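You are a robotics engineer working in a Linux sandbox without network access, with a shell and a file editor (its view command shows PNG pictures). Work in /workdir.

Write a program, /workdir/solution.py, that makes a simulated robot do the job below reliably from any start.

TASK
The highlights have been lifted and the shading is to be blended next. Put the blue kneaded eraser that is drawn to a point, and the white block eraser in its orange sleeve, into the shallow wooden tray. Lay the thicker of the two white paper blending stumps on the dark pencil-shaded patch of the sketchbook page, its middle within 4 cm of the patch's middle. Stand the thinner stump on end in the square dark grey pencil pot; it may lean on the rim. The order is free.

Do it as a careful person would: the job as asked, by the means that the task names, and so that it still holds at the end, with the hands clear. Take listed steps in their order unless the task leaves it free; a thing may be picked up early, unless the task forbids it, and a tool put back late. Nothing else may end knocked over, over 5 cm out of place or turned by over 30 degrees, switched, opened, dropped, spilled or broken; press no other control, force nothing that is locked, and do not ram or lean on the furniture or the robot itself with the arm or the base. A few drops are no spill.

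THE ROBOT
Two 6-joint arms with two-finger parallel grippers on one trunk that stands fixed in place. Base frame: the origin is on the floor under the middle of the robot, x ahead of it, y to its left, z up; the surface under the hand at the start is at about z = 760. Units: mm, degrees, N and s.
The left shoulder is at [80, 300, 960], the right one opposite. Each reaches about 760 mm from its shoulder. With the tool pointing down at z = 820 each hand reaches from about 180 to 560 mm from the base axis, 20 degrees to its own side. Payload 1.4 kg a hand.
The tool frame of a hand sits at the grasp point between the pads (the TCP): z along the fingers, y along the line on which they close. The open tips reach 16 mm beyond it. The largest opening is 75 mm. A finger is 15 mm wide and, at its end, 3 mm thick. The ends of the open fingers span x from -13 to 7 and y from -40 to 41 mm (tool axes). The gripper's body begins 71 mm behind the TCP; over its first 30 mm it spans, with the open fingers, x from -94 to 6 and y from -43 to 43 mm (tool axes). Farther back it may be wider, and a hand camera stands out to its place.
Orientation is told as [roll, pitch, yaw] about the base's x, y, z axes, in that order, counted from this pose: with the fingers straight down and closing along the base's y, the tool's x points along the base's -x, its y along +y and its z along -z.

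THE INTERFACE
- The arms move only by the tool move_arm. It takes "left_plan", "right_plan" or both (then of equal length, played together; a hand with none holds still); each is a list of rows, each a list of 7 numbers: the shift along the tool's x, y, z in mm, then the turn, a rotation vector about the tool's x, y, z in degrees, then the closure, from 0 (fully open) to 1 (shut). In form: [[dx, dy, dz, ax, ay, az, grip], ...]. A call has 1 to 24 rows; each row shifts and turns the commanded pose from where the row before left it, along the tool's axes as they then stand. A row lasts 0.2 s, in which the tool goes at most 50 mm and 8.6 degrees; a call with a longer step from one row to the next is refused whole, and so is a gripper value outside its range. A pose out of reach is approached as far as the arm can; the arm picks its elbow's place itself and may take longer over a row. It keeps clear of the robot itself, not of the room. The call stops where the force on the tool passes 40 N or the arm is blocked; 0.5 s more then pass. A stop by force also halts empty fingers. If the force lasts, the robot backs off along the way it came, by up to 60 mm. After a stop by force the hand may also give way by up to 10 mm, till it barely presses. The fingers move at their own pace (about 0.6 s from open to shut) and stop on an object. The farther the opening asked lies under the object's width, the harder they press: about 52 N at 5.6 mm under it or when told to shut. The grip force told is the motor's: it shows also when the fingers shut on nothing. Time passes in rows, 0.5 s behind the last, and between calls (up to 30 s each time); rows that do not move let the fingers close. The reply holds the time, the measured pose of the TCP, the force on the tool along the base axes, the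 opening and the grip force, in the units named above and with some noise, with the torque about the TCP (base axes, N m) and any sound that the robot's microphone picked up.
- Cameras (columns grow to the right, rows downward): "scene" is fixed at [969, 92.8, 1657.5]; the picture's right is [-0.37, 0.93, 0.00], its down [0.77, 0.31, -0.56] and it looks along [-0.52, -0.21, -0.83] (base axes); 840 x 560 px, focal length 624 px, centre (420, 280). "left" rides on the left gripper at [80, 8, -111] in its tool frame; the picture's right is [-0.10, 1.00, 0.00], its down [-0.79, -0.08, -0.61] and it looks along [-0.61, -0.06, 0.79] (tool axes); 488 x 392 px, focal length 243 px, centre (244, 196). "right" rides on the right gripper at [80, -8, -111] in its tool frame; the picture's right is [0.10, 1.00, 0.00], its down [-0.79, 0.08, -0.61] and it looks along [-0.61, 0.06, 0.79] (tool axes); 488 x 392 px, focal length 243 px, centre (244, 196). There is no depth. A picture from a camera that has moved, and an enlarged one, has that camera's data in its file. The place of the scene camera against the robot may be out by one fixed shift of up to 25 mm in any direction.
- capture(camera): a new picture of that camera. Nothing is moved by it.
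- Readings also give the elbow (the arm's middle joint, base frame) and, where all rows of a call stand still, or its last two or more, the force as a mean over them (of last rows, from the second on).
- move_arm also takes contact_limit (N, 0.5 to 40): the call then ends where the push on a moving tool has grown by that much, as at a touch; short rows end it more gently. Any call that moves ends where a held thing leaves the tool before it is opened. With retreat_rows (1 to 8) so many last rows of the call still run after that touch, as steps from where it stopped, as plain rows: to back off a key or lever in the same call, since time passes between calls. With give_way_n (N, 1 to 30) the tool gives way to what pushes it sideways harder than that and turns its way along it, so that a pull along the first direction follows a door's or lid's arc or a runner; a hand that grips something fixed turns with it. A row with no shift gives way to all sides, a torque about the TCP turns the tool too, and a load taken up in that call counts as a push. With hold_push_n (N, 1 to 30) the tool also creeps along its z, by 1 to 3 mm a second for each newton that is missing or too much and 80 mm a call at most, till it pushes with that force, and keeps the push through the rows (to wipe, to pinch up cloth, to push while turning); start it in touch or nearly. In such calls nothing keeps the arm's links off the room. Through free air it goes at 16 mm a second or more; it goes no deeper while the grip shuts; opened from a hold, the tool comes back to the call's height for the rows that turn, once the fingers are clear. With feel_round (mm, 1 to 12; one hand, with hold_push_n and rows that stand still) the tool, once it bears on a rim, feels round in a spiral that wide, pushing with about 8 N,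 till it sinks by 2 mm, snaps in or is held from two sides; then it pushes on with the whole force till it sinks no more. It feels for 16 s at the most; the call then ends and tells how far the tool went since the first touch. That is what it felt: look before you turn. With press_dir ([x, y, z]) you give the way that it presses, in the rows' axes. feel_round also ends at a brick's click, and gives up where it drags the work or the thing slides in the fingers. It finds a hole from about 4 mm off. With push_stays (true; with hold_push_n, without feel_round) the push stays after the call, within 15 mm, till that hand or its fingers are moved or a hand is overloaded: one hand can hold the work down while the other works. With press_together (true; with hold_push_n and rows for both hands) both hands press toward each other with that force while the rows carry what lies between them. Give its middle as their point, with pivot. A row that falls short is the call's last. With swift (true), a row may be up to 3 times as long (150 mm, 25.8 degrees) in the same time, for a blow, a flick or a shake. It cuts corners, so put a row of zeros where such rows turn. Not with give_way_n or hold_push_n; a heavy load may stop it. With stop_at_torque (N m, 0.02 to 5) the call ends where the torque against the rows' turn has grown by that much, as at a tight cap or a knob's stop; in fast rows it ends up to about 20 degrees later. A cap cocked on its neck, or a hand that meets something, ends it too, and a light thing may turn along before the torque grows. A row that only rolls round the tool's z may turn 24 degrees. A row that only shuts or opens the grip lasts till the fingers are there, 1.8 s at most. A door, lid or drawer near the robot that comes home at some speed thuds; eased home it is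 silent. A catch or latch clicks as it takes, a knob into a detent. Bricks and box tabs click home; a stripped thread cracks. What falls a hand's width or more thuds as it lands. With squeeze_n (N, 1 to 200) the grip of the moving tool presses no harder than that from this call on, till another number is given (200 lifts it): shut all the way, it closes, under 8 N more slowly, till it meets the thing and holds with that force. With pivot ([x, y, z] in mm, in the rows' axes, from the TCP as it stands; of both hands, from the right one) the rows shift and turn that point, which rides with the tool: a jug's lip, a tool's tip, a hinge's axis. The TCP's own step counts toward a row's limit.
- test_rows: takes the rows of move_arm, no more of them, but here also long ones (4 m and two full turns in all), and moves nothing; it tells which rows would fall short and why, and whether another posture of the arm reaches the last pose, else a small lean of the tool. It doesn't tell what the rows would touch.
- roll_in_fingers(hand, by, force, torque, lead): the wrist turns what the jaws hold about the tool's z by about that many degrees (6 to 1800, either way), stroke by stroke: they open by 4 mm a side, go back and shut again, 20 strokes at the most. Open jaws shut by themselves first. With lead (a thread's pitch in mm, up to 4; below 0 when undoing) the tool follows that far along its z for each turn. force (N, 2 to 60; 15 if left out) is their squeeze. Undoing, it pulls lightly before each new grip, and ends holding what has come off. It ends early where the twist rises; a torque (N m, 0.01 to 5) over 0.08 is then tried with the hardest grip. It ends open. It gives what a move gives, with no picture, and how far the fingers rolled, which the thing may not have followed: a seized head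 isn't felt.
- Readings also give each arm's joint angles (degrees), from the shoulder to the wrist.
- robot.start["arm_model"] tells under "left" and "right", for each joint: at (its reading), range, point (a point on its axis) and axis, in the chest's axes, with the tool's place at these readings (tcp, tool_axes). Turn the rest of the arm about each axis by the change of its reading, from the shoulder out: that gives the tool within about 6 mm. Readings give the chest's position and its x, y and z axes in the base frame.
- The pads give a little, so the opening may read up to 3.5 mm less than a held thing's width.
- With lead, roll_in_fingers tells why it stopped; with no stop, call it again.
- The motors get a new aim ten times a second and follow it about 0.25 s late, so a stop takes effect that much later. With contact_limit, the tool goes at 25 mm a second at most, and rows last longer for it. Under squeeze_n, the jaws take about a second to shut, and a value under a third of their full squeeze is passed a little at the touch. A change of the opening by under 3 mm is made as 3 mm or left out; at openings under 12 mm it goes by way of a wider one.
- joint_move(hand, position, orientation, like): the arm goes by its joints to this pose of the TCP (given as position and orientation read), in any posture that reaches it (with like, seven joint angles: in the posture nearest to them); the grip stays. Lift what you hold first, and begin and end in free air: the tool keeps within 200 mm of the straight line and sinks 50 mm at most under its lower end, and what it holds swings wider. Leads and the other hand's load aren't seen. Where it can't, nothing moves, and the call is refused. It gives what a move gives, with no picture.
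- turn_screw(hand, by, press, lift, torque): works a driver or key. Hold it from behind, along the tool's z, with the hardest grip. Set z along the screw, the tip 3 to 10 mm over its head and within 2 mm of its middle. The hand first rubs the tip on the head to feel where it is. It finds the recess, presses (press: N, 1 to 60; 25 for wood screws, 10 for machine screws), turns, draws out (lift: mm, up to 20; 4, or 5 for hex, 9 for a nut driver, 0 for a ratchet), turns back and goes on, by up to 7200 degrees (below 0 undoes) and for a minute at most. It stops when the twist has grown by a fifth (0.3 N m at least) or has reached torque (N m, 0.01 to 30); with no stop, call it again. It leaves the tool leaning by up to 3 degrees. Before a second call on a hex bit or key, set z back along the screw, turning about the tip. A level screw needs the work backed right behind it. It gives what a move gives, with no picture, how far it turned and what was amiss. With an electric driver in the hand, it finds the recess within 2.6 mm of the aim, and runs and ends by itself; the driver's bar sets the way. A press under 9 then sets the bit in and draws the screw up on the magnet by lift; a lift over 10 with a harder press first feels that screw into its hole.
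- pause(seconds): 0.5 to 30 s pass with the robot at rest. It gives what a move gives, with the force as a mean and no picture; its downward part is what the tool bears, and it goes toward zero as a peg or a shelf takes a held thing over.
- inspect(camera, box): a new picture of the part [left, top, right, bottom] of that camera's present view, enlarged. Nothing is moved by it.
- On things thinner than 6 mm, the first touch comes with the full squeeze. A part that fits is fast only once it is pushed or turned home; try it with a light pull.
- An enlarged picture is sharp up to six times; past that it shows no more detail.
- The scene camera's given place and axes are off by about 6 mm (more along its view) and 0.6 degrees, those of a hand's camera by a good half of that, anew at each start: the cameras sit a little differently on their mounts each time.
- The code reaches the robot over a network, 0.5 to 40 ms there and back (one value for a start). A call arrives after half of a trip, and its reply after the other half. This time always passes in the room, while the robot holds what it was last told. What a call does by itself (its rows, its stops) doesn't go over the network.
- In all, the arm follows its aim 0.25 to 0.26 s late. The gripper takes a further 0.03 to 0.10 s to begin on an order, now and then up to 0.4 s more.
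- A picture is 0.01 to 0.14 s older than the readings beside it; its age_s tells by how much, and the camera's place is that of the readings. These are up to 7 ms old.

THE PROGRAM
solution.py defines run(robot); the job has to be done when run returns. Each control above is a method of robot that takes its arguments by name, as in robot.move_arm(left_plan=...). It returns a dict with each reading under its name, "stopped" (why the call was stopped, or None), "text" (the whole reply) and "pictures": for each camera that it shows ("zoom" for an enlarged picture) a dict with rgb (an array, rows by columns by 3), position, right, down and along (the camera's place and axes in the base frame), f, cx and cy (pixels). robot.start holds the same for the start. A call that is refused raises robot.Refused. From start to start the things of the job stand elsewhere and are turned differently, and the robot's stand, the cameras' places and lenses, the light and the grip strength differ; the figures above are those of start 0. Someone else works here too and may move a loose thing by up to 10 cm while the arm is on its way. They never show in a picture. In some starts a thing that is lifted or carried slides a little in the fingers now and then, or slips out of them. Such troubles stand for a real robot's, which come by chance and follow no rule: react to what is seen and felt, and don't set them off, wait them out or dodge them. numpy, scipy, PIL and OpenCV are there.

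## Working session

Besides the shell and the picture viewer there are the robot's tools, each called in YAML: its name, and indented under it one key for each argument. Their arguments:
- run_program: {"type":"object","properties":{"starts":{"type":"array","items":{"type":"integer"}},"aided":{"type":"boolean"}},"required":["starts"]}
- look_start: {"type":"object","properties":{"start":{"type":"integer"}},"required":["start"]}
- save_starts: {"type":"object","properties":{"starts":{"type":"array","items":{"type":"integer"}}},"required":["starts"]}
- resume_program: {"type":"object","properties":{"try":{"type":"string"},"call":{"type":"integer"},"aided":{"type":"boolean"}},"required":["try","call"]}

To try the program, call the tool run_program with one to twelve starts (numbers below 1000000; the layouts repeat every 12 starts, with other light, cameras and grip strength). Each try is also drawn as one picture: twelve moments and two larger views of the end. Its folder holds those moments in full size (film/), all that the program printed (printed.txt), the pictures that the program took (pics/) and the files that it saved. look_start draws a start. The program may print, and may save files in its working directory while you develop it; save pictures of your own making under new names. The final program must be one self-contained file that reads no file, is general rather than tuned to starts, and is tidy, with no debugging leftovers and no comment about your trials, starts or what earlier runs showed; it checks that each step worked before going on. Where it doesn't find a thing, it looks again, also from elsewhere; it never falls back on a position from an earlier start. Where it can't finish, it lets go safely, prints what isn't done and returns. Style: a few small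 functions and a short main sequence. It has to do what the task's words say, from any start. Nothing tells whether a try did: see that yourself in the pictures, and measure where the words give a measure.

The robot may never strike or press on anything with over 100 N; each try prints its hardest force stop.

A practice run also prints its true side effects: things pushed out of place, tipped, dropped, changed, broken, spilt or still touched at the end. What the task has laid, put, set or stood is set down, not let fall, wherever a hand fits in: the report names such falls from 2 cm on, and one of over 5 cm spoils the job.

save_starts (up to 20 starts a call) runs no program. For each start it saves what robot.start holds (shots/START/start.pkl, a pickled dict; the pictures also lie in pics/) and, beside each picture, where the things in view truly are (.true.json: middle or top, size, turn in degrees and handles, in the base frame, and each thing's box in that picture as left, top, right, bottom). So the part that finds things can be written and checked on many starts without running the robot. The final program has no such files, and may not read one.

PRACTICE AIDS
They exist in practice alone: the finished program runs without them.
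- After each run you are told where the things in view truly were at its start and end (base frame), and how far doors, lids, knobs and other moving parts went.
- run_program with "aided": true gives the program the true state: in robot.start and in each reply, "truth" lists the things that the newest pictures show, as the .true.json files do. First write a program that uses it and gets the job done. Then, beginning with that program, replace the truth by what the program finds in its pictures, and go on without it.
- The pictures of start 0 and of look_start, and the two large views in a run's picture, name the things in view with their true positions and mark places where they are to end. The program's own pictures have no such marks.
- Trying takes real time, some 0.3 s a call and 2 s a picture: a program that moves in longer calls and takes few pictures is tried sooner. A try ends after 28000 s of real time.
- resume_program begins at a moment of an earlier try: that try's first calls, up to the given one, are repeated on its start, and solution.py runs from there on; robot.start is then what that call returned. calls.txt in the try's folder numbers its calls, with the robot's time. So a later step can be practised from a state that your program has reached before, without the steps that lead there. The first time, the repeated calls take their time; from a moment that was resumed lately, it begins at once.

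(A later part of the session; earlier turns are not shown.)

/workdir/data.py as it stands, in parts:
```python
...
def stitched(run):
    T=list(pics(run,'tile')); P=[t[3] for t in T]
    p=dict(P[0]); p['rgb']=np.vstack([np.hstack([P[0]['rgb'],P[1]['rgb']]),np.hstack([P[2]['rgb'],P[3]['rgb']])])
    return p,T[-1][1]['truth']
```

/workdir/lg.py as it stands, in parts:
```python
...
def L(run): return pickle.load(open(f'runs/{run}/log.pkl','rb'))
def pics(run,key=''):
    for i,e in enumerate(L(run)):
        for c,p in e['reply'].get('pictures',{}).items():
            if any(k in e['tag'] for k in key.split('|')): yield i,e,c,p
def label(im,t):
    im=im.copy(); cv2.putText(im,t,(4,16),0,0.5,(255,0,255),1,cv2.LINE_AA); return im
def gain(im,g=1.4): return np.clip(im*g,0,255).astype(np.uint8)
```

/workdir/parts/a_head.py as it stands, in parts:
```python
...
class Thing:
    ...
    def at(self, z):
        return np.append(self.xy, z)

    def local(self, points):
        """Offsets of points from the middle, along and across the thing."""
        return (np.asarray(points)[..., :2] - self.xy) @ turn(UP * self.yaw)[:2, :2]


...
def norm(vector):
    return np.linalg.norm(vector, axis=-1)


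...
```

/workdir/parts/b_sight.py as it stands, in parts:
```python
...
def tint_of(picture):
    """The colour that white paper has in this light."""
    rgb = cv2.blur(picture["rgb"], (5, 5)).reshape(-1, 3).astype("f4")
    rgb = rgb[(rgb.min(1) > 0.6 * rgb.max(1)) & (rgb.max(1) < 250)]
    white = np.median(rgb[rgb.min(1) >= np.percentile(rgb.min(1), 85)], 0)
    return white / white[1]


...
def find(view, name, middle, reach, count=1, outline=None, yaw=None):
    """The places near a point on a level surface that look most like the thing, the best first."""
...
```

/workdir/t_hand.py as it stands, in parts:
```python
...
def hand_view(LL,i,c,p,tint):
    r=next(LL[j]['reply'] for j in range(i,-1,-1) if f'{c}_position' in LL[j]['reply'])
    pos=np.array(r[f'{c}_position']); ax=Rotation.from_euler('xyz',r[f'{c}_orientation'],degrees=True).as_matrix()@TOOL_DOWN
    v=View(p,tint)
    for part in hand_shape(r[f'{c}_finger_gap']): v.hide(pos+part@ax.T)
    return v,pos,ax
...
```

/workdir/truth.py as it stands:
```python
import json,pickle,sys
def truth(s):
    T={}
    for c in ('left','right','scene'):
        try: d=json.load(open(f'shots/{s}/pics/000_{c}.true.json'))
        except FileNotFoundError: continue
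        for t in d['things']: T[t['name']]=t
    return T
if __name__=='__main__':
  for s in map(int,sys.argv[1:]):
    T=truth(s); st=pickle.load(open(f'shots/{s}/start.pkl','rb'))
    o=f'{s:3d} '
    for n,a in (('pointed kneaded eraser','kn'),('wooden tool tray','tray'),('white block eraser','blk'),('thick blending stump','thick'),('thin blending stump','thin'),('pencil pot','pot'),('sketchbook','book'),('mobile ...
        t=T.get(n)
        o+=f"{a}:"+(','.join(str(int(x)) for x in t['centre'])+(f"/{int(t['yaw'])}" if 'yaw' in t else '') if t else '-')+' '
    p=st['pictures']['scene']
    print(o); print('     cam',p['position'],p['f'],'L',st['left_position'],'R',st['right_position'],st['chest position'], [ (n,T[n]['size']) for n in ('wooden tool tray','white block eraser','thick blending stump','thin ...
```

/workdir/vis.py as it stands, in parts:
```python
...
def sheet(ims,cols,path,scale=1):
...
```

```bash
cd /workdir && cat parts/e_hand.py parts/f_main.py parts/x_aided.py
```

```text
# ---------------------------------------------------------------- moving a hand

OPEN_GAP = 75.0
FRICTION_LAG = np.array([0.12, 0.6, 0.25, 0.25, 0.15, 0.2])  # degrees that each joint trails its aim
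TOUCH_RANGE = 20.0  # how far from the reckoned height a surface may be felt
PARK_JOINTS = np.array([-66.0, 20.0, 80.0, 70.0, 90.0, 0.0])


class Hand:
    """One arm. Its joints are soft, so it keeps the commanded pose (aim) beside the one it reads."""

    def __init__(self, robot, side):
        self.robot, self.side = robot, side
        self.closure = 0.0
        self.load = np.empty((0, 3))  # the ends of what it holds, in tool axes
        self.note(robot.start)
        self.aim = self.position, self.axes

    def note(self, reply):
        self.position = np.array(reply[f"{self.side}_position"])
        angles = reply[f"{self.side}_orientation"]
        self.axes = Rotation.from_euler("xyz", angles, degrees=True).as_matrix() @ TOOL_DOWN
        self.joints = np.delete(reply[f"{self.side}_joint angles"], 2)
        self.gap = reply[f"{self.side}_finger_gap"]

    def play(self, rows, **options):
        for first in range(0, len(rows), 24):
            plan = [[*map(float, row), self.closure] for row in rows[first:first + 24]]
            reply = self.robot.move_arm(**{f"{self.side}_plan": plan}, **options)
            self.note(reply)
            if reply["stopped"]:
                self.aim = self.position, self.axes
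                raise Setback(reply["stopped"])

    def follow(self, poses, stride=30.0):
        """Go through the poses in straight lines, by at most `stride` mm a row."""
        rows = []
        for position, axes in poses:
            shift, spin = position - self.aim[0], turn_vector(self.aim[1].T @ axes)
            count = int(max(1, np.ceil(norm(shift) / stride), np.ceil(norm(spin) / 8)))
            rows += [[*shift @ self.aim[1] @ turn(spin * i / count) / count, *spin / count] for i in range(count)]
            self.aim = position, axes
        self.play(rows)

    def set_gap(self, gap, **options):
        self.closure = float(np.clip(1 - gap / OPEN_GAP, 0, 1))
        self.play([np.zeros(6)] * 4, **options)

    def travel(self, position, axes, obstacles=()):
        """Swing to a pose by the joints, high when empty and low over the table when laden."""
        start, goal = self.joints, joints_for(self.side, position, axes)
        if np.isnan(goal).any():
            raise Setback("a pose is out of reach")
        points = np.vstack([*hull(self.gap), self.load])
        lowest = TABLE + (35 if len(self.load) else 150)
        poses = []
        for joints in np.linspace(start, goal, 2 + int(abs(goal - start).max() / 4)):
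            for _ in range(90):
                pose = pose_for(self.side, joints)
                placed = pose[0] + points @ pose[1].T
                if placed[:, 2].min() > lowest and all(distance_to(o, placed).min() > 20 for o in obstacles):
                    break
                joints[1] -= 0.5
            poses.append(pose)
        self.follow(poses + [(position, axes)], 45.0)

    def reach(self, position, axes, stride=10.0):
        """Go to a pose close by, leading each joint by what its friction holds it back."""
        goal, lead = joints_for(self.side, position, axes), joints_for(self.side, *self.aim) - self.joints
        if np.isnan(goal).any():
            raise Setback("a pose is out of reach")
        way = np.sign(goal - self.joints) * (abs(goal - self.joints) > 0.1)
        lead = np.nan_to_num(lead)
        lead = np.where(way == 0, lead, way * np.maximum(way * lead, FRICTION_LAG))
        self.follow([pose_for(self.side, goal + lead)], stride)

    def lower_to(self, position, axes):
        """Come down to a pose in free air, the last bit in a move of its own."""
        if self.position[2] > position[2] + 15 or norm((position - self.position)[:2]) > 4:
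            self.reach(position + 8 * UP, axes)
        self.reach(position, axes)

    def touch_down(self, position, axes):
        """Sink towards a pose, and past it if need be, till the hand stops following; then stop pressing."""
        heights = [self.position[2]]
        while len(heights) < 3 or heights[-3] - heights[-1] > 1.5:
            if heights[-1] < position[2] - TOUCH_RANGE:
                raise Setback("the hand felt nothing under it")
            self.reach(np.append(position[:2], heights[-1] - 3.5), axes)
            heights.append(self.position[2])
        lead = np.nan_to_num(joints_for(self.side, *self.aim) - self.joints)
        self.follow([pose_for(self.side, self.joints + np.clip(lead, -FRICTION_LAG, FRICTION_LAG))])
        if heights[-1] > position[2] + TOUCH_RANGE:
            raise Setback("the hand met something on its way down")

    def rise(self, height):
        """Go straight up as far as the arm can, and from there on back towards the robot as well."""
        inward = -heading(-self.joints[0]) * MIRROR[self.side]
        for slant in (0.0, 0.3, 0.6, 1.0):
            position = self.position + height * (UP + slant * inward)
            if joint_room(self.side, position, self.axes) > -2:
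                break
        self.reach(position, self.axes)

    def park(self):
        self.closure = 0.0
        self.travel(*pose_for(self.side, PARK_JOINTS))


# ---------------------------------------------------------------- the job

JOBS = (("kneaded eraser", "tray"), ("block eraser", "tray"), ("thick stump", "patch"), ("thin stump", "pot"))
SQUEEZE = {"kneaded eraser": 12, "block eraser": 15, "thick stump": 20, "thin stump": 20}


def pick(hand, thing, floor, grip):
    """Take a thing, steering by the hand's camera; returns how it sits in the hand."""
    hand.closure = 0.0
    hand.travel(*grip.look_pose(thing, floor))
    seen = look(hand, thing, floor, 'hover')
    if seen is None or norm(seen.xy - thing.xy) > 45:
        raise Setback(f"the {thing.name} is not where it was")
    hand.set_gap(thing.size[1] + SPARE_GAP)
    for height in (45, 24):
        position, axes = grip.pose(seen, floor)
        hand.lower_to(position + height * UP, axes)
        seen = look(hand, seen, floor, f'near{height}')
    position, axes = grip.pose(seen, floor)
    hand.touch_down(position, axes)
    dbg('touch', thing.name, (hand.position - position).round(1))
    look(hand, seen, floor, 'touch')
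    hand.set_gap(0, squeeze_n=SQUEEZE[thing.name])
    hand.set_gap(0)
    dbg('gap', hand.gap)
    if hand.gap < 3:
        raise Setback(f"the fingers missed the {thing.name}")
    middle, frame = grip.held(seen, floor)
    hand.load = middle + np.outer([-0.5, 0, 0.5], frame[:, 0] * thing.size[0])
    hand.rise(45)
    look(hand, seen, floor, 'lifted')
    return middle, frame


def lay(hand, thing, held, places, obstacles):
    cost, position, axes = best_place(hand.side, held, places, 45, obstacles)
    hand.travel(position + 45 * UP, axes, obstacles)
    look(hand, thing, TABLE, 'above')
    hand.robot.capture(camera='scene')
    hand.lower_to(position + 24 * UP, axes)
    hand.touch_down(position, axes)
    dbg('set', thing.name, (hand.position - position).round(1), hand.gap)
    look(hand, thing, TABLE, 'set')
    hand.load = hand.load[:0]
    hand.set_gap(hand.gap + 8)
    hand.set_gap(thing.size[1] + SPARE_GAP)
    hand.rise(60)
    look(hand, thing, TABLE, 'released')


def stand(hand, thing, held, pot, obstacles):
    cost, position, axes = best_place(hand.side, held, standing_places(thing, pot), 125, obstacles)
    hand.travel(position + 125 * UP, axes, obstacles)
    for height in (120, 100, 30):
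        hand.lower_to(position + height * UP, axes)
        look(hand, thing, TABLE, f'pot{height}')
        zoom(hand.robot, pot.at(870), 100, f'zpot{height}')
        dbg('held', (hand.position + hand.axes @ held[0]).round(), (hand.axes @ held[1][:, 0]).round(2), LAST.get('thin stump'))
    hand.touch_down(position - 4 * UP, axes)
    dbg('stood', (hand.position - position).round(1), hand.gap)
    look(hand, thing, TABLE, 'potset')
    hand.rise(2)
    dbg('eased', (hand.position - position).round(1), hand.gap)
    hand.load = hand.load[:0]
    hand.set_gap(14)
    hand.set_gap(26)
    hand.rise(110)
    look(hand, thing, TABLE, 'potreleased')


def transfer(hands, world, name, goal, spots):
    thing = world[name]
    floor = TABLE + (5 if name in ("kneaded eraser", "thick stump") else 0)
    obstacles = [other for key, other in world.items() if key not in (name, "patch")]
    if goal.name == "pot":
        places, rise = standing_places(thing, goal), 125
    else:
        places, rise = lying_places(thing, goal, spots), 45
    cost, grip = choose_grip(thing, floor, places, rise, obstacles)
    dbg('plan', name, round(cost, 2), grip)
    if grip is None or (goal.name == "pot" and cost > 4.5):
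        return False
    hand = hands[grip.side]
    held = pick(hand, thing, floor, grip)
    if goal.name == "pot":
        stand(hand, thing, held, goal, obstacles)
    else:
        lay(hand, thing, held, places, obstacles)
    hand.park()
    return True


def main(robot):
    hands = {side: Hand(robot, side) for side in MIRROR}
    for hand in hands.values():
        hand.park()
    world = survey(robot)
    block = world["block eraser"]
    side = np.sign(world["tray"].local(world["kneaded eraser"].xy)[0])
    for name, goal in JOBS:
        spots = [(0, 0, 0)] if goal != "tray" else [(42 * side * (1 if name == "kneaded eraser" else -1), 0, 0)]
        try:
            if not transfer(hands, world, name, world[goal], spots):
                d = block.xy - [60, 300]
                spot = Thing("patch", block.xy + [20, -10], np.degrees(np.arctan2(d[1], d[0])))
                transfer(hands, world, name, spot, [(0, 0, 0)])
                world = survey(robot)
                transfer(hands, world, name, world[goal], spots)
        except Setback as e:
            print('SETBACK', e)
            for hand in hands.values():
                hand.load = hand.load[:0]
                hand.rise(60)
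                hand.park()
        world = survey(robot)


# dev only
import pickle
LOG=[]; LAST={}; TAG=['']
NAMES={'kneaded eraser':'pointed kneaded eraser','block eraser':'white block eraser','thick stump':'thick blending stump','thin stump':'thin blending stump','tray':'wooden tool tray','pot':'pencil pot','book':'sketchbook','phone':'mobile phone'}
DBG=open('dbg.txt','w')
def dbg(*a): print(len(LOG),*a,file=DBG,flush=True)
class Spy:
    def __init__(s,r): s.r=r; s.start=r.start; s.Refused=r.Refused; s.keep('start',{},r.start)
    def keep(s,n,k,rep):
        T={t['name']:t for t in rep.get('truth') or []}
        for a,b in NAMES.items():
            if b in T: LAST[a]={x:y for x,y in T[b].items() if x not in('name','size')}
        LOG.append(dict(call=n,args=k,tag=TAG[0],truth=dict(LAST),reply={a:b for a,b in rep.items() if a not in('truth','text')})); TAG[0]=''
    def __getattr__(s,n):
        def f(**k):
            rep=getattr(s.r,n)(**k); s.keep(n,k,rep); return rep
        return f
def run(robot):
    try: main(Spy(robot))
    finally: pickle.dump(LOG,open('log.pkl','wb'))
```

```bash
cd /workdir && cat parts/x_fake.py parts/x_collect.py; cat t_hand.py t_scene.py data.py lg.py prog.py ed.py vis.py; ls runs | head -50; cat mk_exp.sh
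```

```text
PATCH=[]
def fake(name):
    t=LAST[name]; xy=np.array(t['centre'][:2])
    if name=='kneaded eraser':
        return Thing(name,xy,LAST['book']['yaw']-179+18)
    return Thing(name,xy,t['yaw'])
def survey(robot):
    TAG[0]='survey'; robot.capture(camera='scene')
    W={k:fake(k) for k in SIZES if k!='patch'}
    if not PATCH:
        b=LAST['book']['yaw']; PATCH.append(Thing('patch',W['kneaded eraser'].xy+(turn(UP*(b-179))@[-6,-3,0])[:2],b+90))
    W['patch']=PATCH[0]
    dbg({k[:5]:(LAST[k]['centre'],LAST[k].get('tilt')) for k in SIZES if k!='patch'})
    return W
def look(hand,thing,floor,tag):
    TAG[0]=tag+':'+thing.name; hand.robot.capture(camera=hand.side)
    t=fake(thing.name)
    t.yaw=thing.yaw+(t.yaw-thing.yaw+90)%180-90
    return t
def zoom(robot,X,half,tag):
    p=robot.start['pictures']['scene']
    c=(X-p['position'])@np.array([p['right'],p['down'],p['along']]).T
    u,v=c[:2]/c[2]*p['f']+[p['cx'],p['cy']]; h=half*p['f']/c[2]
    TAG[0]=tag; robot.inspect(camera='scene',box=[int(max(0,u-1.5*h)),int(max(0,v-h)),int(min(840,u+1.5*h)),int(min(560,v+h))])
def main(robot):
    hands = {side: Hand(robot, side) for side in MIRROR}
    for hand in hands.values():
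        hand.park()
    TAG[0]='survey'; robot.capture(camera='scene')
    for top in (0,280):
        for left in (0,420):
            TAG[0]='tile'; robot.inspect(camera='scene',box=[left,top,left+420,top+280])
from data import *
from prog import *
def hand_view(LL,i,c,p,tint):
    r=next(LL[j]['reply'] for j in range(i,-1,-1) if f'{c}_position' in LL[j]['reply'])
    pos=np.array(r[f'{c}_position']); ax=Rotation.from_euler('xyz',r[f'{c}_orientation'],degrees=True).as_matrix()@TOOL_DOWN
    v=View(p,tint)
    for part in hand_shape(r[f'{c}_finger_gap']): v.hide(pos+part@ax.T)
    return v,pos,ax
def hand_shape(gap):
    F=[np.array([(x,s*(gap/2+t),z) for x,z,w in ((5,16,2),(-9,16,2),(5,-30,13),(-60,-33,8),(5,-52,24),(-90,-52,24)) for t in (0,w)]) for s in (-1,1)]
    return F+[np.array(list(product((-94,6),(-50,50),(-55,-100))),float)]
if __name__=='__main__':
  for r in sys.argv[2:] or sorted(x[5:] for x in glob.glob('runs/00[58]*')):
    LL=L(r); tint=tint_of(next(pics(r,'survey'))[3]); o={}
    for i,e,c,p in pics(r,sys.argv[1]):
        n=e['tag'].split(':')[1]; T=e['truth'][n]; z=765 if n in('thick stump','kneaded eraser') else 760.
        v,pos,ax=hand_view(LL,i,c,p,tint)
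        F=find(v,n,np.append(T['centre'][:2],z),50,2)
        ty=T.get('yaw',e['truth']['book']['yaw']-161); t=Thing(n,np.array(T['centre'][:2]),ty)
        if not F: s='NONE'
        else:
            f=F[0]; d=t.local(f.xy); s=f'{f.score:.2f}({d[0]:.0f},{d[1]:.1f},{(f.yaw-ty+90)%180-90:.0f})'+(f'[{F[1].score:.1f}]' if len(F)>1 and F[1].score>0.45 and norm(F[1].xy-f.xy)>8 else '')
        o.setdefault(n,[]).append(s)
    for n in o: print(r[2:],n[:5],' '.join(o[n]))
from data import *
from t_col import white
from prog import *
import time
names=sys.argv[1].split(',') if len(sys.argv)>1 and sys.argv[1]!='all' else list(SIZES)
runs=sys.argv[2:] or [f'009_start{s}' for s in range(120,132)]
for r in runs:
    p,T=stitched(r); w=white(p['rgb']); v=View(p,tint_of(p)); ol=table_outline(v)
    o=r[-3:]
    for n in names:
        n=[k for k in SIZES if k.startswith(n)][0]
        t0=time.time()
        F=find(v,n,np.array([560,-20,765 if n in('thick stump','kneaded eraser') else 760.]),400,3,ol)
        tr=T['kneaded eraser' if n=='patch' else n]; c=np.array(tr['centre'][:2])
        good=[f for f in F if norm(f.xy-c)<45]; bad=[f for f in F if norm(f.xy-c)>=45]
        o+=f' |{n[:5]} '
        if good:
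            g=good[0]; per=90 if n=='pot' else 180
            ty=tr.get('yaw') if n not in('patch','kneaded eraser') else T['book']['yaw']+(90 if n=='patch' else -161)
            o+=f'{g.score:.2f} {(g.xy-c).round().astype(int)} {(g.yaw-ty+per/2)%per-per/2:.0f}'
        else: o+='MISS'
        if bad: o+=f' ({bad[0].score:.2f}@{bad[0].xy.round().astype(int)})'
        o+=f' {time.time()-t0:.1f}s'
    print(o,flush=True)
from lg import *
import glob
def stitched(run):
    T=list(pics(run,'tile')); P=[t[3] for t in T]
    p=dict(P[0]); p['rgb']=np.vstack([np.hstack([P[0]['rgb'],P[1]['rgb']]),np.hstack([P[2]['rgb'],P[3]['rgb']])])
    return p,T[-1][1]['truth']
import pickle,sys,numpy as np
from vis import *
def L(run): return pickle.load(open(f'runs/{run}/log.pkl','rb'))
def pics(run,key=''):
    for i,e in enumerate(L(run)):
        for c,p in e['reply'].get('pictures',{}).items():
            if any(k in e['tag'] for k in key.split('|')): yield i,e,c,p
def label(im,t):
    im=im.copy(); cv2.putText(im,t,(4,16),0,0.5,(255,0,255),1,cv2.LINE_AA); return im
def gain(im,g=1.4): return np.clip(im*g,0,255).astype(np.uint8)
for _f in ('a_head','b_sight','c_arm','d_plan'): exec(open(f'/workdir/parts/{_f}.py').read())
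def edit(path):
    class Ed:
        def __enter__(s): s.t=open(path).read(); return s
        def __exit__(s,*a):
            if a[0] is None: open(path,'w').write(s.t)
        def between(s,a,b,new):
            i=s.t.index(a); j=s.t.index(b,i+1) if b else len(s.t); s.t=s.t[:i]+new+s.t[j:]
        def sub(s,a,b):
            assert s.t.count(a)==1,(a,s.t.count(a)); s.t=s.t.replace(a,b)
    return Ed()
import numpy as np, cv2, json, pickle
from PIL import Image
def axes(p): return np.array([p['right'],p['down'],p['along']],float)
def project(p,X):
    c=(np.asarray(X,float)-p['position'])@axes(p).T
    return c[...,:2]/c[...,2:]*p['f']+[p['cx'],p['cy']]
def back(p,uv,z):
    uv=np.asarray(uv,float)
    d=np.concatenate([(uv-[p['cx'],p['cy']])/p['f'],np.ones(uv.shape[:-1]+(1,))],-1)@axes(p)
    return p['position']+d*((z-p['position'][2])/d[...,2:])
def top(p,x0,x1,y0,y1,z,res=1.0):
    X,Y=np.meshgrid(np.arange(x0,x1,res),np.arange(y0,y1,res),indexing='ij')
    P=np.stack([X,Y,np.full_like(X,z)],-1)
    uv=project(p,P).astype(np.float32)-0.5
    ok=((P-p['position'])@np.array(p['along']))>1
    uv[~ok]=-10
    return cv2.remap(p['rgb'],uv[...,0],uv[...,1],cv2.INTER_LINEAR)
def load(path):
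    p=json.load(open(path+'.json')); p={k:(np.array(v) if isinstance(v,list) else v) for k,v in p.items()}
    p['rgb']=np.array(Image.open(path+'.png').convert('RGB')); return p
def sheet(ims,cols,path,scale=1):
    h=max(i.shape[0] for i in ims); w=max(i.shape[1] for i in ims)
    rows=(len(ims)+cols-1)//cols
    W=np.zeros((h*rows,w*cols,3),np.uint8)
    for k,i in enumerate(ims):
        if i.ndim==2: i=np.dstack([i]*3)
        W[h*(k//cols):h*(k//cols)+i.shape[0],w*(k%cols):w*(k%cols)+i.shape[1]]=np.clip(i,0,255)
    if scale!=1: W=cv2.resize(W,None,fx=scale,fy=scale,interpolation=cv2.INTER_AREA if scale<1 else cv2.INTER_CUBIC)
    Image.fromarray(W).save(path)
002_start4
003_start0
004_start1
005_start0
005_start3
005_start4
006_start3
007_start3
008_start1
008_start2
008_start4
008_start5
008_start7
008_start9
009_start120
009_start121
009_start122
009_start123
009_start124
009_start125
009_start126
009_start127
009_start128
009_start129
009_start130
009_start131
(cat parts/{a_head,c_arm,d_plan,e_hand,x_aided,x_fake}.py $1; echo "$2") > solution.py
```

View /workdir/start0/pics/000_scene.png

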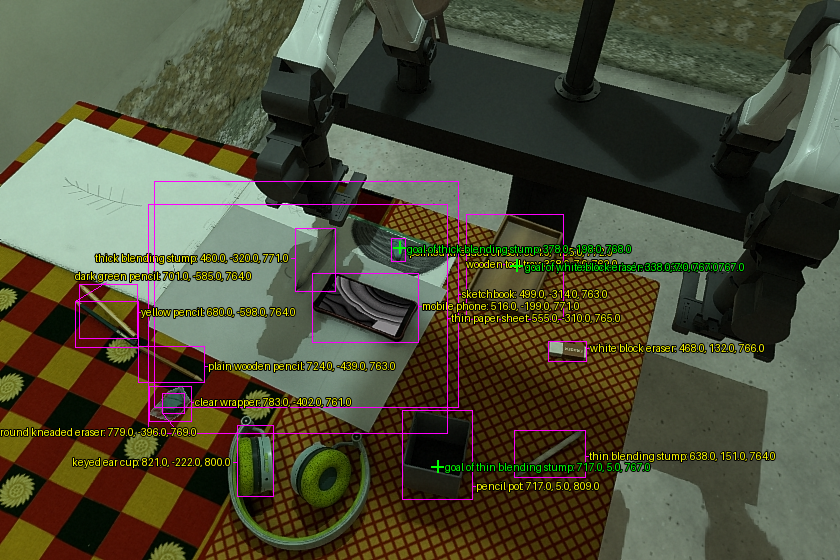

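```bash
cd /workdir && cat > t_sheet.py <<'E'
from data import *
ims=[]
for s in range(120,132):
    p,T=stitched(f'009_start{s}')
    im=top(p,130,930,-560,440,760,2.0)
    ims.append(label(gain(im,1.3),str(s%12)))
sheet(ims,4,'v/lay.png')
E
python t_sheet.py; python t_plan.py 2>&1 | tail -60
```

```text
0
   knead 0.0 right -4 0 0 0 pick 0.0 [ 19.  38. 102.  40.  90.  -7.] place 0.0 [47. 43. 92. 45. 90. 50.] 0.1s
   block 0.0 left 0 180 0 0 pick 0.0 [ 27.  54.  73.  53.  90. -51.] place 0.0 [47. 41. 96. 43. 90. 44.] 0.4s
   thick 0.0 right 0 0 0 0 pick 0.0 [-3. 49. 83. 49. 90. -3.] place 0.0 [ 24.  31. 113.  36.  90. -65.] 0.8s
  none
1
   knead 0.0 right -4 0 0 0 pick 0.0 [ 19.  38. 102.  40.  90.  -7.] place 0.0 [43. 50. 79. 51. 90. 23.] 0.1s
   block 0.1 left 10 0 0 0 pick 0.0 [14. 45. 91. 45. 90. 41.] place 0.0 [43. 47. 85. 48. 90. 63.] 0.4s
   thick 0.0 right 0 0 0 0 pick 0.0 [-3. 49. 83. 49. 90. -3.] place 0.0 [ 24.  31. 113.  36.  90. -65.] 0.8s
   thin  2.1 left 42 180 0 0 pick 0.3 [ 6. 50. 81. 49. 90. 14.] place 1.0 [ 15.  48. 100. -46.  46.  -8.] 1.0s
2
   knead 0.0 right -4 0 0 0 pick 0.0 [ 22.  30. 116.  34.  90.  -4.] place 0.0 [46. 48. 82. 49. 90. 49.] 0.1s
   block 0.0 left 0 0 0 0 pick 0.0 [ 15.  35. 107.  37.  90.  73.] place 0.0 [43. 42. 94. 44. 90. 40.] 0.4s
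   thick 0.0 right 0 0 0 0 pick 0.0 [ -3.  39. 100.  40.  90.  -3.] place 0.0 [ 28.  24. 125.  31.  90. -61.] 0.7s
   thin  4.0 left -42 180 30 -6 pick 0.5 [ 27.  38. 105.   9. 103.  36.] place 1.2 [  50.   65.   62.   40.  158. -100.] 0.9s
3
   knead 0.0 right -4 0 0 0 pick 0.0 [26. 42. 96. 42. 90. -0.] place 0.0 [ 51.  59.  63.  59.  90. -92.] 0.1s
   block 0.0 left 0 180 0 0 pick 0.0 [ -2.  39. 101.  40.  90.  56.] place 0.0 [ 36.  37. 103.  40.  90.  -1.] 0.4s
   thick 0.0 right 0 0 0 0 pick 0.0 [ 4. 49. 82. 49. 90.  4.] place 0.0 [ 31.  35. 106.  39.  90. -58.] 0.8s
   thin  2.3 left -42 0 -10 0 pick 0.2 [ -4.  46.  90.  42.  80. 103.] place 0.9 [ 25.  45.  95. -31.  99.   2.] 1.0s
4
   knead 1.5 left -4 0 40 0 pick 0.2 [ 26.  64.  58.  29. 119.  42.] place 0.0 [ 35.  60.  64.  35.  55. -56.] 0.1s
   block 0.0 right 0 180 0 0 pick 0.0 [ 33.  36. 107.  38.  90.  49.] place 0.0 [ 24.  48.  83.  49.  90. -58.] 0.4s
   thick 3.5 right 45 0 40 0 pick 0.9 [ 29.  76.  36.  33. 110.  25.] place 0.4 [ 31.  69.  47.  26.  74. -20.] 0.8s
   thin  1.9 left -42 0 0 0 pick 0.0 [65. 48. 84. 48. 90. -9.] place 1.0 [ -1.  27. 143. -62.  30. -13.] 0.9s
5
   knead 0.0 right -4 0 0 0 pick 0.0 [26. 42. 96. 42. 90. -0.] place 0.0 [42. 60. 60. 60. 90. 42.] 0.1s
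   block 0.0 left -10 180 0 0 pick 0.0 [ 27.  44.  91.  44.  90. -49.] place 0.0 [38. 48. 82. 49. 90. 38.] 0.4s
   thick 0.0 right 0 0 0 0 pick 0.0 [ 4. 49. 82. 49. 90.  4.] place 0.0 [ 31.  35. 106.  39.  90. -58.] 0.8s
   thin  2.4 left -42 0 0 0 pick 0.6 [ 27.  53.  74.  52.  90. -96.] place 0.9 [ 14.  46. 106. -53.  74.  -3.] 1.0s
6
   knead 0.0 right -4 0 0 0 pick 0.0 [26. 42. 96. 42. 90. -0.] place 0.0 [45. 61. 58. 61. 90. 49.] 0.1s
   block 0.0 left 0 0 0 0 pick 0.0 [  1.  39. 102.  40.  90.  85.] place 0.0 [36. 45. 89. 46. 90. 32.] 0.4s
   thick 0.0 right 0 0 0 0 pick 0.0 [ 4. 49. 82. 49. 90.  4.] place 0.0 [ 31.  35. 106.  39.  90. -58.] 0.8s
   thin  1.9 left -42 0 -10 0 pick 0.0 [-3. 55. 73. 52. 80. 89.] place 0.9 [ 12.  45.  93. -21.  46. -19.] 1.0s
7
   knead 0.0 right -4 0 0 0 pick 0.0 [ 19.  38. 102.  40.  90.  -7.] place 0.0 [50. 58. 64. 58. 90. 37.] 0.1s
   block 0.1 left 0 0 10 0 pick 0.0 [13. 47. 86. 39. 95. 27.] place 0.0 [ 41.  31. 111.  31.  98.  53.] 0.4s
   thick 0.0 right 0 0 0 0 pick 0.0 [-3. 49. 83. 49. 90. -3.] place 0.0 [ 24.  31. 113.  36.  90. -65.] 0.8s
   thin  4.5 left 42 0 40 0 pick 0.2 [  4.  47.  93.  10.  63. -37.] place 2.2 [ 14.  59.  62.  29.  46. 108.] 0.9s
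8
   knead 0.0 right -4 0 0 0 pick 0.0 [26. 42. 96. 42. 90. -0.] place 0.0 [51. 55. 69. 55. 90. 40.] 0.1s
   block 0.0 left 0 180 0 0 pick 0.0 [ 18.  32. 114.  34.  90. -61.] place 0.0 [ 39.  36. 105.  39.  90.  50.] 0.4s
   thick 0.0 right 0 0 0 0 pick 0.0 [ 4. 49. 82. 49. 90.  4.] place 0.0 [ 31.  35. 106.  39.  90. -58.] 0.8s
  none
9
   knead 0.4 right -4 180 -10 0 pick 0.0 [ 28.  64.  56.  60. 100. -92.] place 0.0 [46. 48. 85. 52. 81. 59.] 0.1s
   block 0.0 left 0 0 0 0 pick 0.0 [ 24.  37. 104.  39.  90. -78.] place 0.0 [46. 39. 99. 42. 90. 33.] 0.4s
   thick 0.1 right 0 180 10 0 pick 0.0 [ 15.  34. 108.  36.  80. -78.] place 0.0 [20. 63. 53. 55. 93. 17.] 0.8s
   thin  2.5 left -42 0 0 0 pick 0.2 [ 23.  70.  42.  68.  90. -37.] place 1.0 [ 15.  62.  72. -34.  61.  -5.] 1.0s
10
   knead 0.2 right -4 0 0 0 pick 0.0 [32. 46. 88. 46. 90.  6.] place 0.2 [ 55.  65.  50.  65.  90. -96.] 0.1s
   block 0.0 left 0 0 0 0 pick 0.0 [ 13.  35. 108.  37.  90. -40.] place 0.0 [29. 46. 87. 47. 90. 30.] 0.4s
   thick 0.0 right 0 0 0 0 pick 0.0 [10. 50. 80. 50. 90. 10.] place 0.0 [ 37.  40.  97.  43.  90. -52.] 0.8s
   thin  1.9 left 42 180 0 0 pick 0.0 [-3. 50. 81. 49. 90. 63.] place 1.0 [  6.  54.  90. -44.  66.  -3.] 1.0s
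11
   knead 0.0 right -4 0 0 0 pick 0.0 [ 36.  39. 102.  40.  90.  10.] place 0.0 [53. 62. 56. 62. 90. 65.] 0.1s
   block 0.0 left 0 0 0 0 pick 0.0 [  1.  19. 135.  26.  90.  85.] place 0.0 [ 34.  32. 112.  36.  90.  22.] 0.4s
   thick 0.0 right 0 0 0 0 pick 0.0 [12. 41. 98. 42. 90. 12.] place 0.0 [ 42.  34. 109.  37.  90. -47.] 0.7s
   thin  1.8 left 42 180 0 0 pick 0.0 [ 17.  42.  95.  43.  90. -50.] place 1.0 [  9.  63.  70. -32.  54.  -6.] 1.0s
```

View /workdir/v/lay.png

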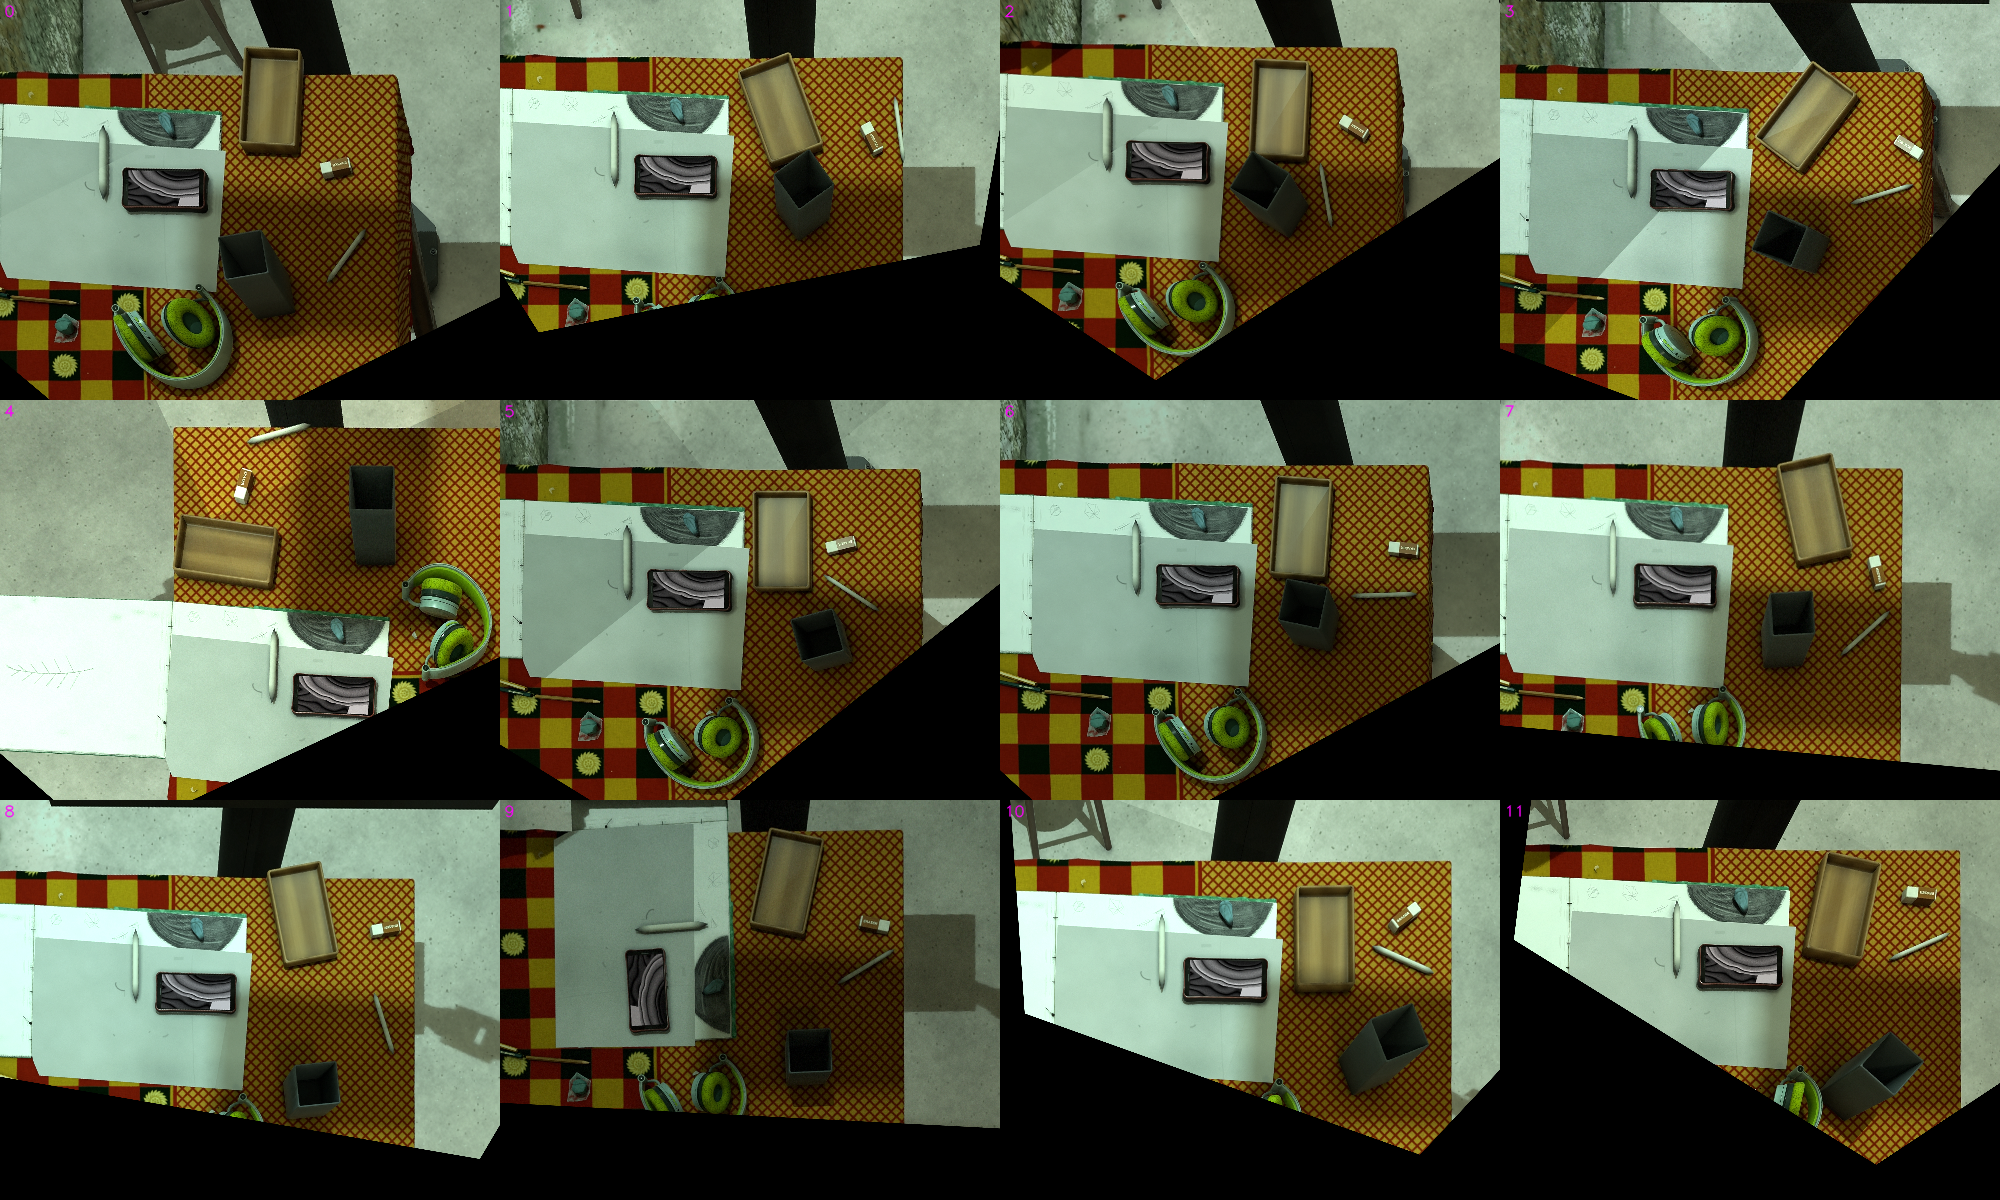

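```bash
cd /workdir && cat > t_z.py <<'E'
from data import *
ims=[]
for r in sorted(x[5:] for x in glob.glob('runs/008*')):
    for i,e,c,p in pics(r,'zpot'):
        im=cv2.resize(p['rgb'],None,fx=0.5,fy=0.5,interpolation=cv2.INTER_AREA)[:,70:350]
        ims.append(label(gain(im,1.4),r[-1]+e['tag']))
sheet(ims,6,'v/z.png')
# movers
for r in sorted(x[5:] for x in glob.glob('runs/00[58]*')):
    LL=L(r); prev=None
    for i,e in enumerate(LL):
        for n in ('tray','pot','book','phone'):
            if prev and n in prev and n in e['truth']:
                d=np.array(e['truth'][n]['centre'])-prev[n]['centre']
                if np.abs(d).max()>4: print(r,i,e['tag'],n,d)
        if e['tag'].startswith('hover') and prev:
            n=e['tag'].split(':')[1]; d=np.array(e['truth'][n]['centre'])-LL[0]['truth'].get(n,e['truth'][n])['centre']
            if np.abs(d).max()>4: print(r,i,e['tag'],n,d)
        prev=e['truth']
E
python t_z.py
```

```text
005_start0 180 hover:thin stump thin stump [-145.  -30.    0.]
005_start3 192  pot [-7.  6.  0.]
008_start2 46  tray [-1.  5.  0.]
008_start5 160  pot [ 32. -13.   0.]
008_start5 161  pot [18.  2.  0.]
008_start5 170  pot [10.  2.  0.]
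008_start7 185 hover:thin stump thin stump [-96.  11.   0.]
```

View /workdir/v/z.png

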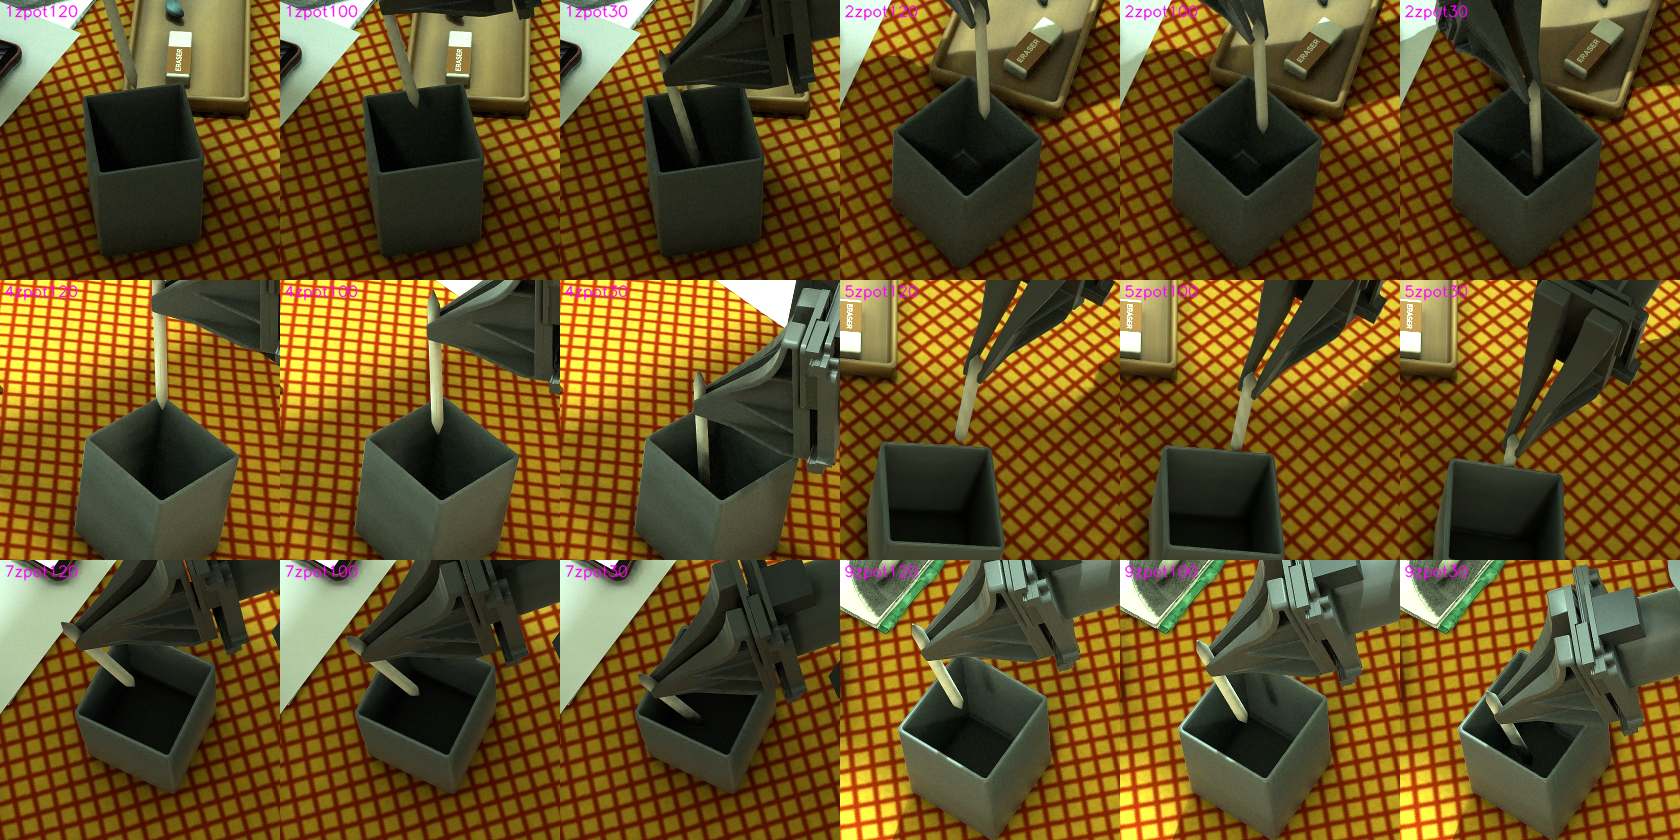

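```bash
cd /workdir
cat > t_goal.py <<'E'
from t_hand import *
for r in sorted(x[5:] for x in glob.glob('runs/00[58]*')):
    LL=L(r); tint=tint_of(next(pics(r,'survey'))[3]); o=[]
    for i,e,c,p in pics(r,'above|released:'):
        if 'pot' in e['tag']: continue
        n=e['tag'].split(':')[1]
        if n=='thin stump': continue
        g='patch' if 'stump' in n else 'tray'
        v,pos,ax=hand_view(LL,i,c,p,tint)
        if g=='tray': T=e['truth']['tray']; t=Thing(g,np.array(T['centre'][:2]),T['yaw'])
        else: t=Thing(g,np.array(LL[0]['truth']['kneaded eraser']['centre'][:2]),e['truth']['book']['yaw']+90)
        F=find(v,g,t.at(760.),130,2)
        if not F: s='NONE'
        else:
            f=F[0]; d=t.local(f.xy); s=f'{g[0]}{e["tag"][0]} {f.score:.2f}({d[0]:.0f},{d[1]:.0f},{(f.yaw-t.yaw+90)%180-90:.0f})'+(f'[{F[1].score:.1f}]' if len(F)>1 and F[1].score>0.3 and norm(F[1].xy-f.xy)>8 else '')
        o.append(s)
    print(r[2:],' '.join(o))
E
python t_goal.py
cat > t_ab.py <<'E'
from data import *
ims=[]
for r in ['008_start1','008_start4','008_start9','008_start2']:
    for i,e,c,p in pics(r,'above'):
        ims.append(label(gain(p['rgb'],1.2),r[-1]+e['tag']))
sheet(ims,3,'v/ab.png',0.8)
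E
python t_ab.py
```

```text
5_start0 ta 0.62(9,18,-0)[0.4] tr 0.61(6,17,-2)[0.3] ta 0.59(-6,-0,-0)[0.3] tr 0.65(-6,11,8)[0.4] pa 0.59(-5,4,-7) pr 0.72(-6,4,-5)
5_start3 ta 0.65(10,-8,-1)[0.4] tr 0.52(6,-1,1)[0.3] ta 0.53(-48,9,1)[0.3] tr 0.67(-10,12,2)[0.4] pa 0.40(-6,7,-0) pr 0.53(6,5,-1)
5_start4 ta 0.61(-6,-8,0)[0.4] tr 0.67(-1,-5,2)[0.4]
8_start1 ta 0.56(-3,-26,0)[0.4] tr 0.61(0,-21,-1)[0.4] ta 0.58(-11,-8,1)[0.3] tr 0.67(1,-7,1)[0.3] pa 0.63(-6,7,-7) pr 0.76(-13,5,-3)
8_start2 ta 0.55(46,-15,1)[0.3] tr 0.55(8,-13,-1)[0.4] ta 0.51(-35,22,4)[0.4] tr 0.49(-61,17,3)[0.5] pa 0.57(-6,8,-7) pr 0.76(-11,6,-2)
8_start4 ta 0.75(-13,-0,-0)[0.3] tr 0.75(-14,-1,-1)[0.3] ta 0.60(-5,-6,3)[0.4] tr 0.65(-0,2,3)[0.4] pa 0.38(2,22,-16) pr 0.29(-15,22,-13)
8_start5 ta 0.62(1,-17,-1)[0.3] tr 0.56(5,-22,0)[0.4] ta 0.58(-40,12,-2)[0.3] tr 0.61(-16,15,-1)[0.3] pa 0.63(-14,11,-5) pr 0.75(-9,6,-4)
8_start7 ta 0.58(2,-11,2)[0.4] tr 0.65(-1,-2,2)[0.4] ta 0.56(51,0,4)[0.4] tr 0.60(-5,-6,4)[0.3] pa 0.49(8,2,-1) pr 0.55(16,-2,-0)
8_start9 ta 0.65(46,12,-3)[0.4] tr 0.58(41,10,-3)[0.4] ta 0.58(-1,-16,2)[0.4] tr 0.58(1,-16,1)[0.4] pa 0.53(-4,-0,-7) pr 0.64(3,-4,-7)
```

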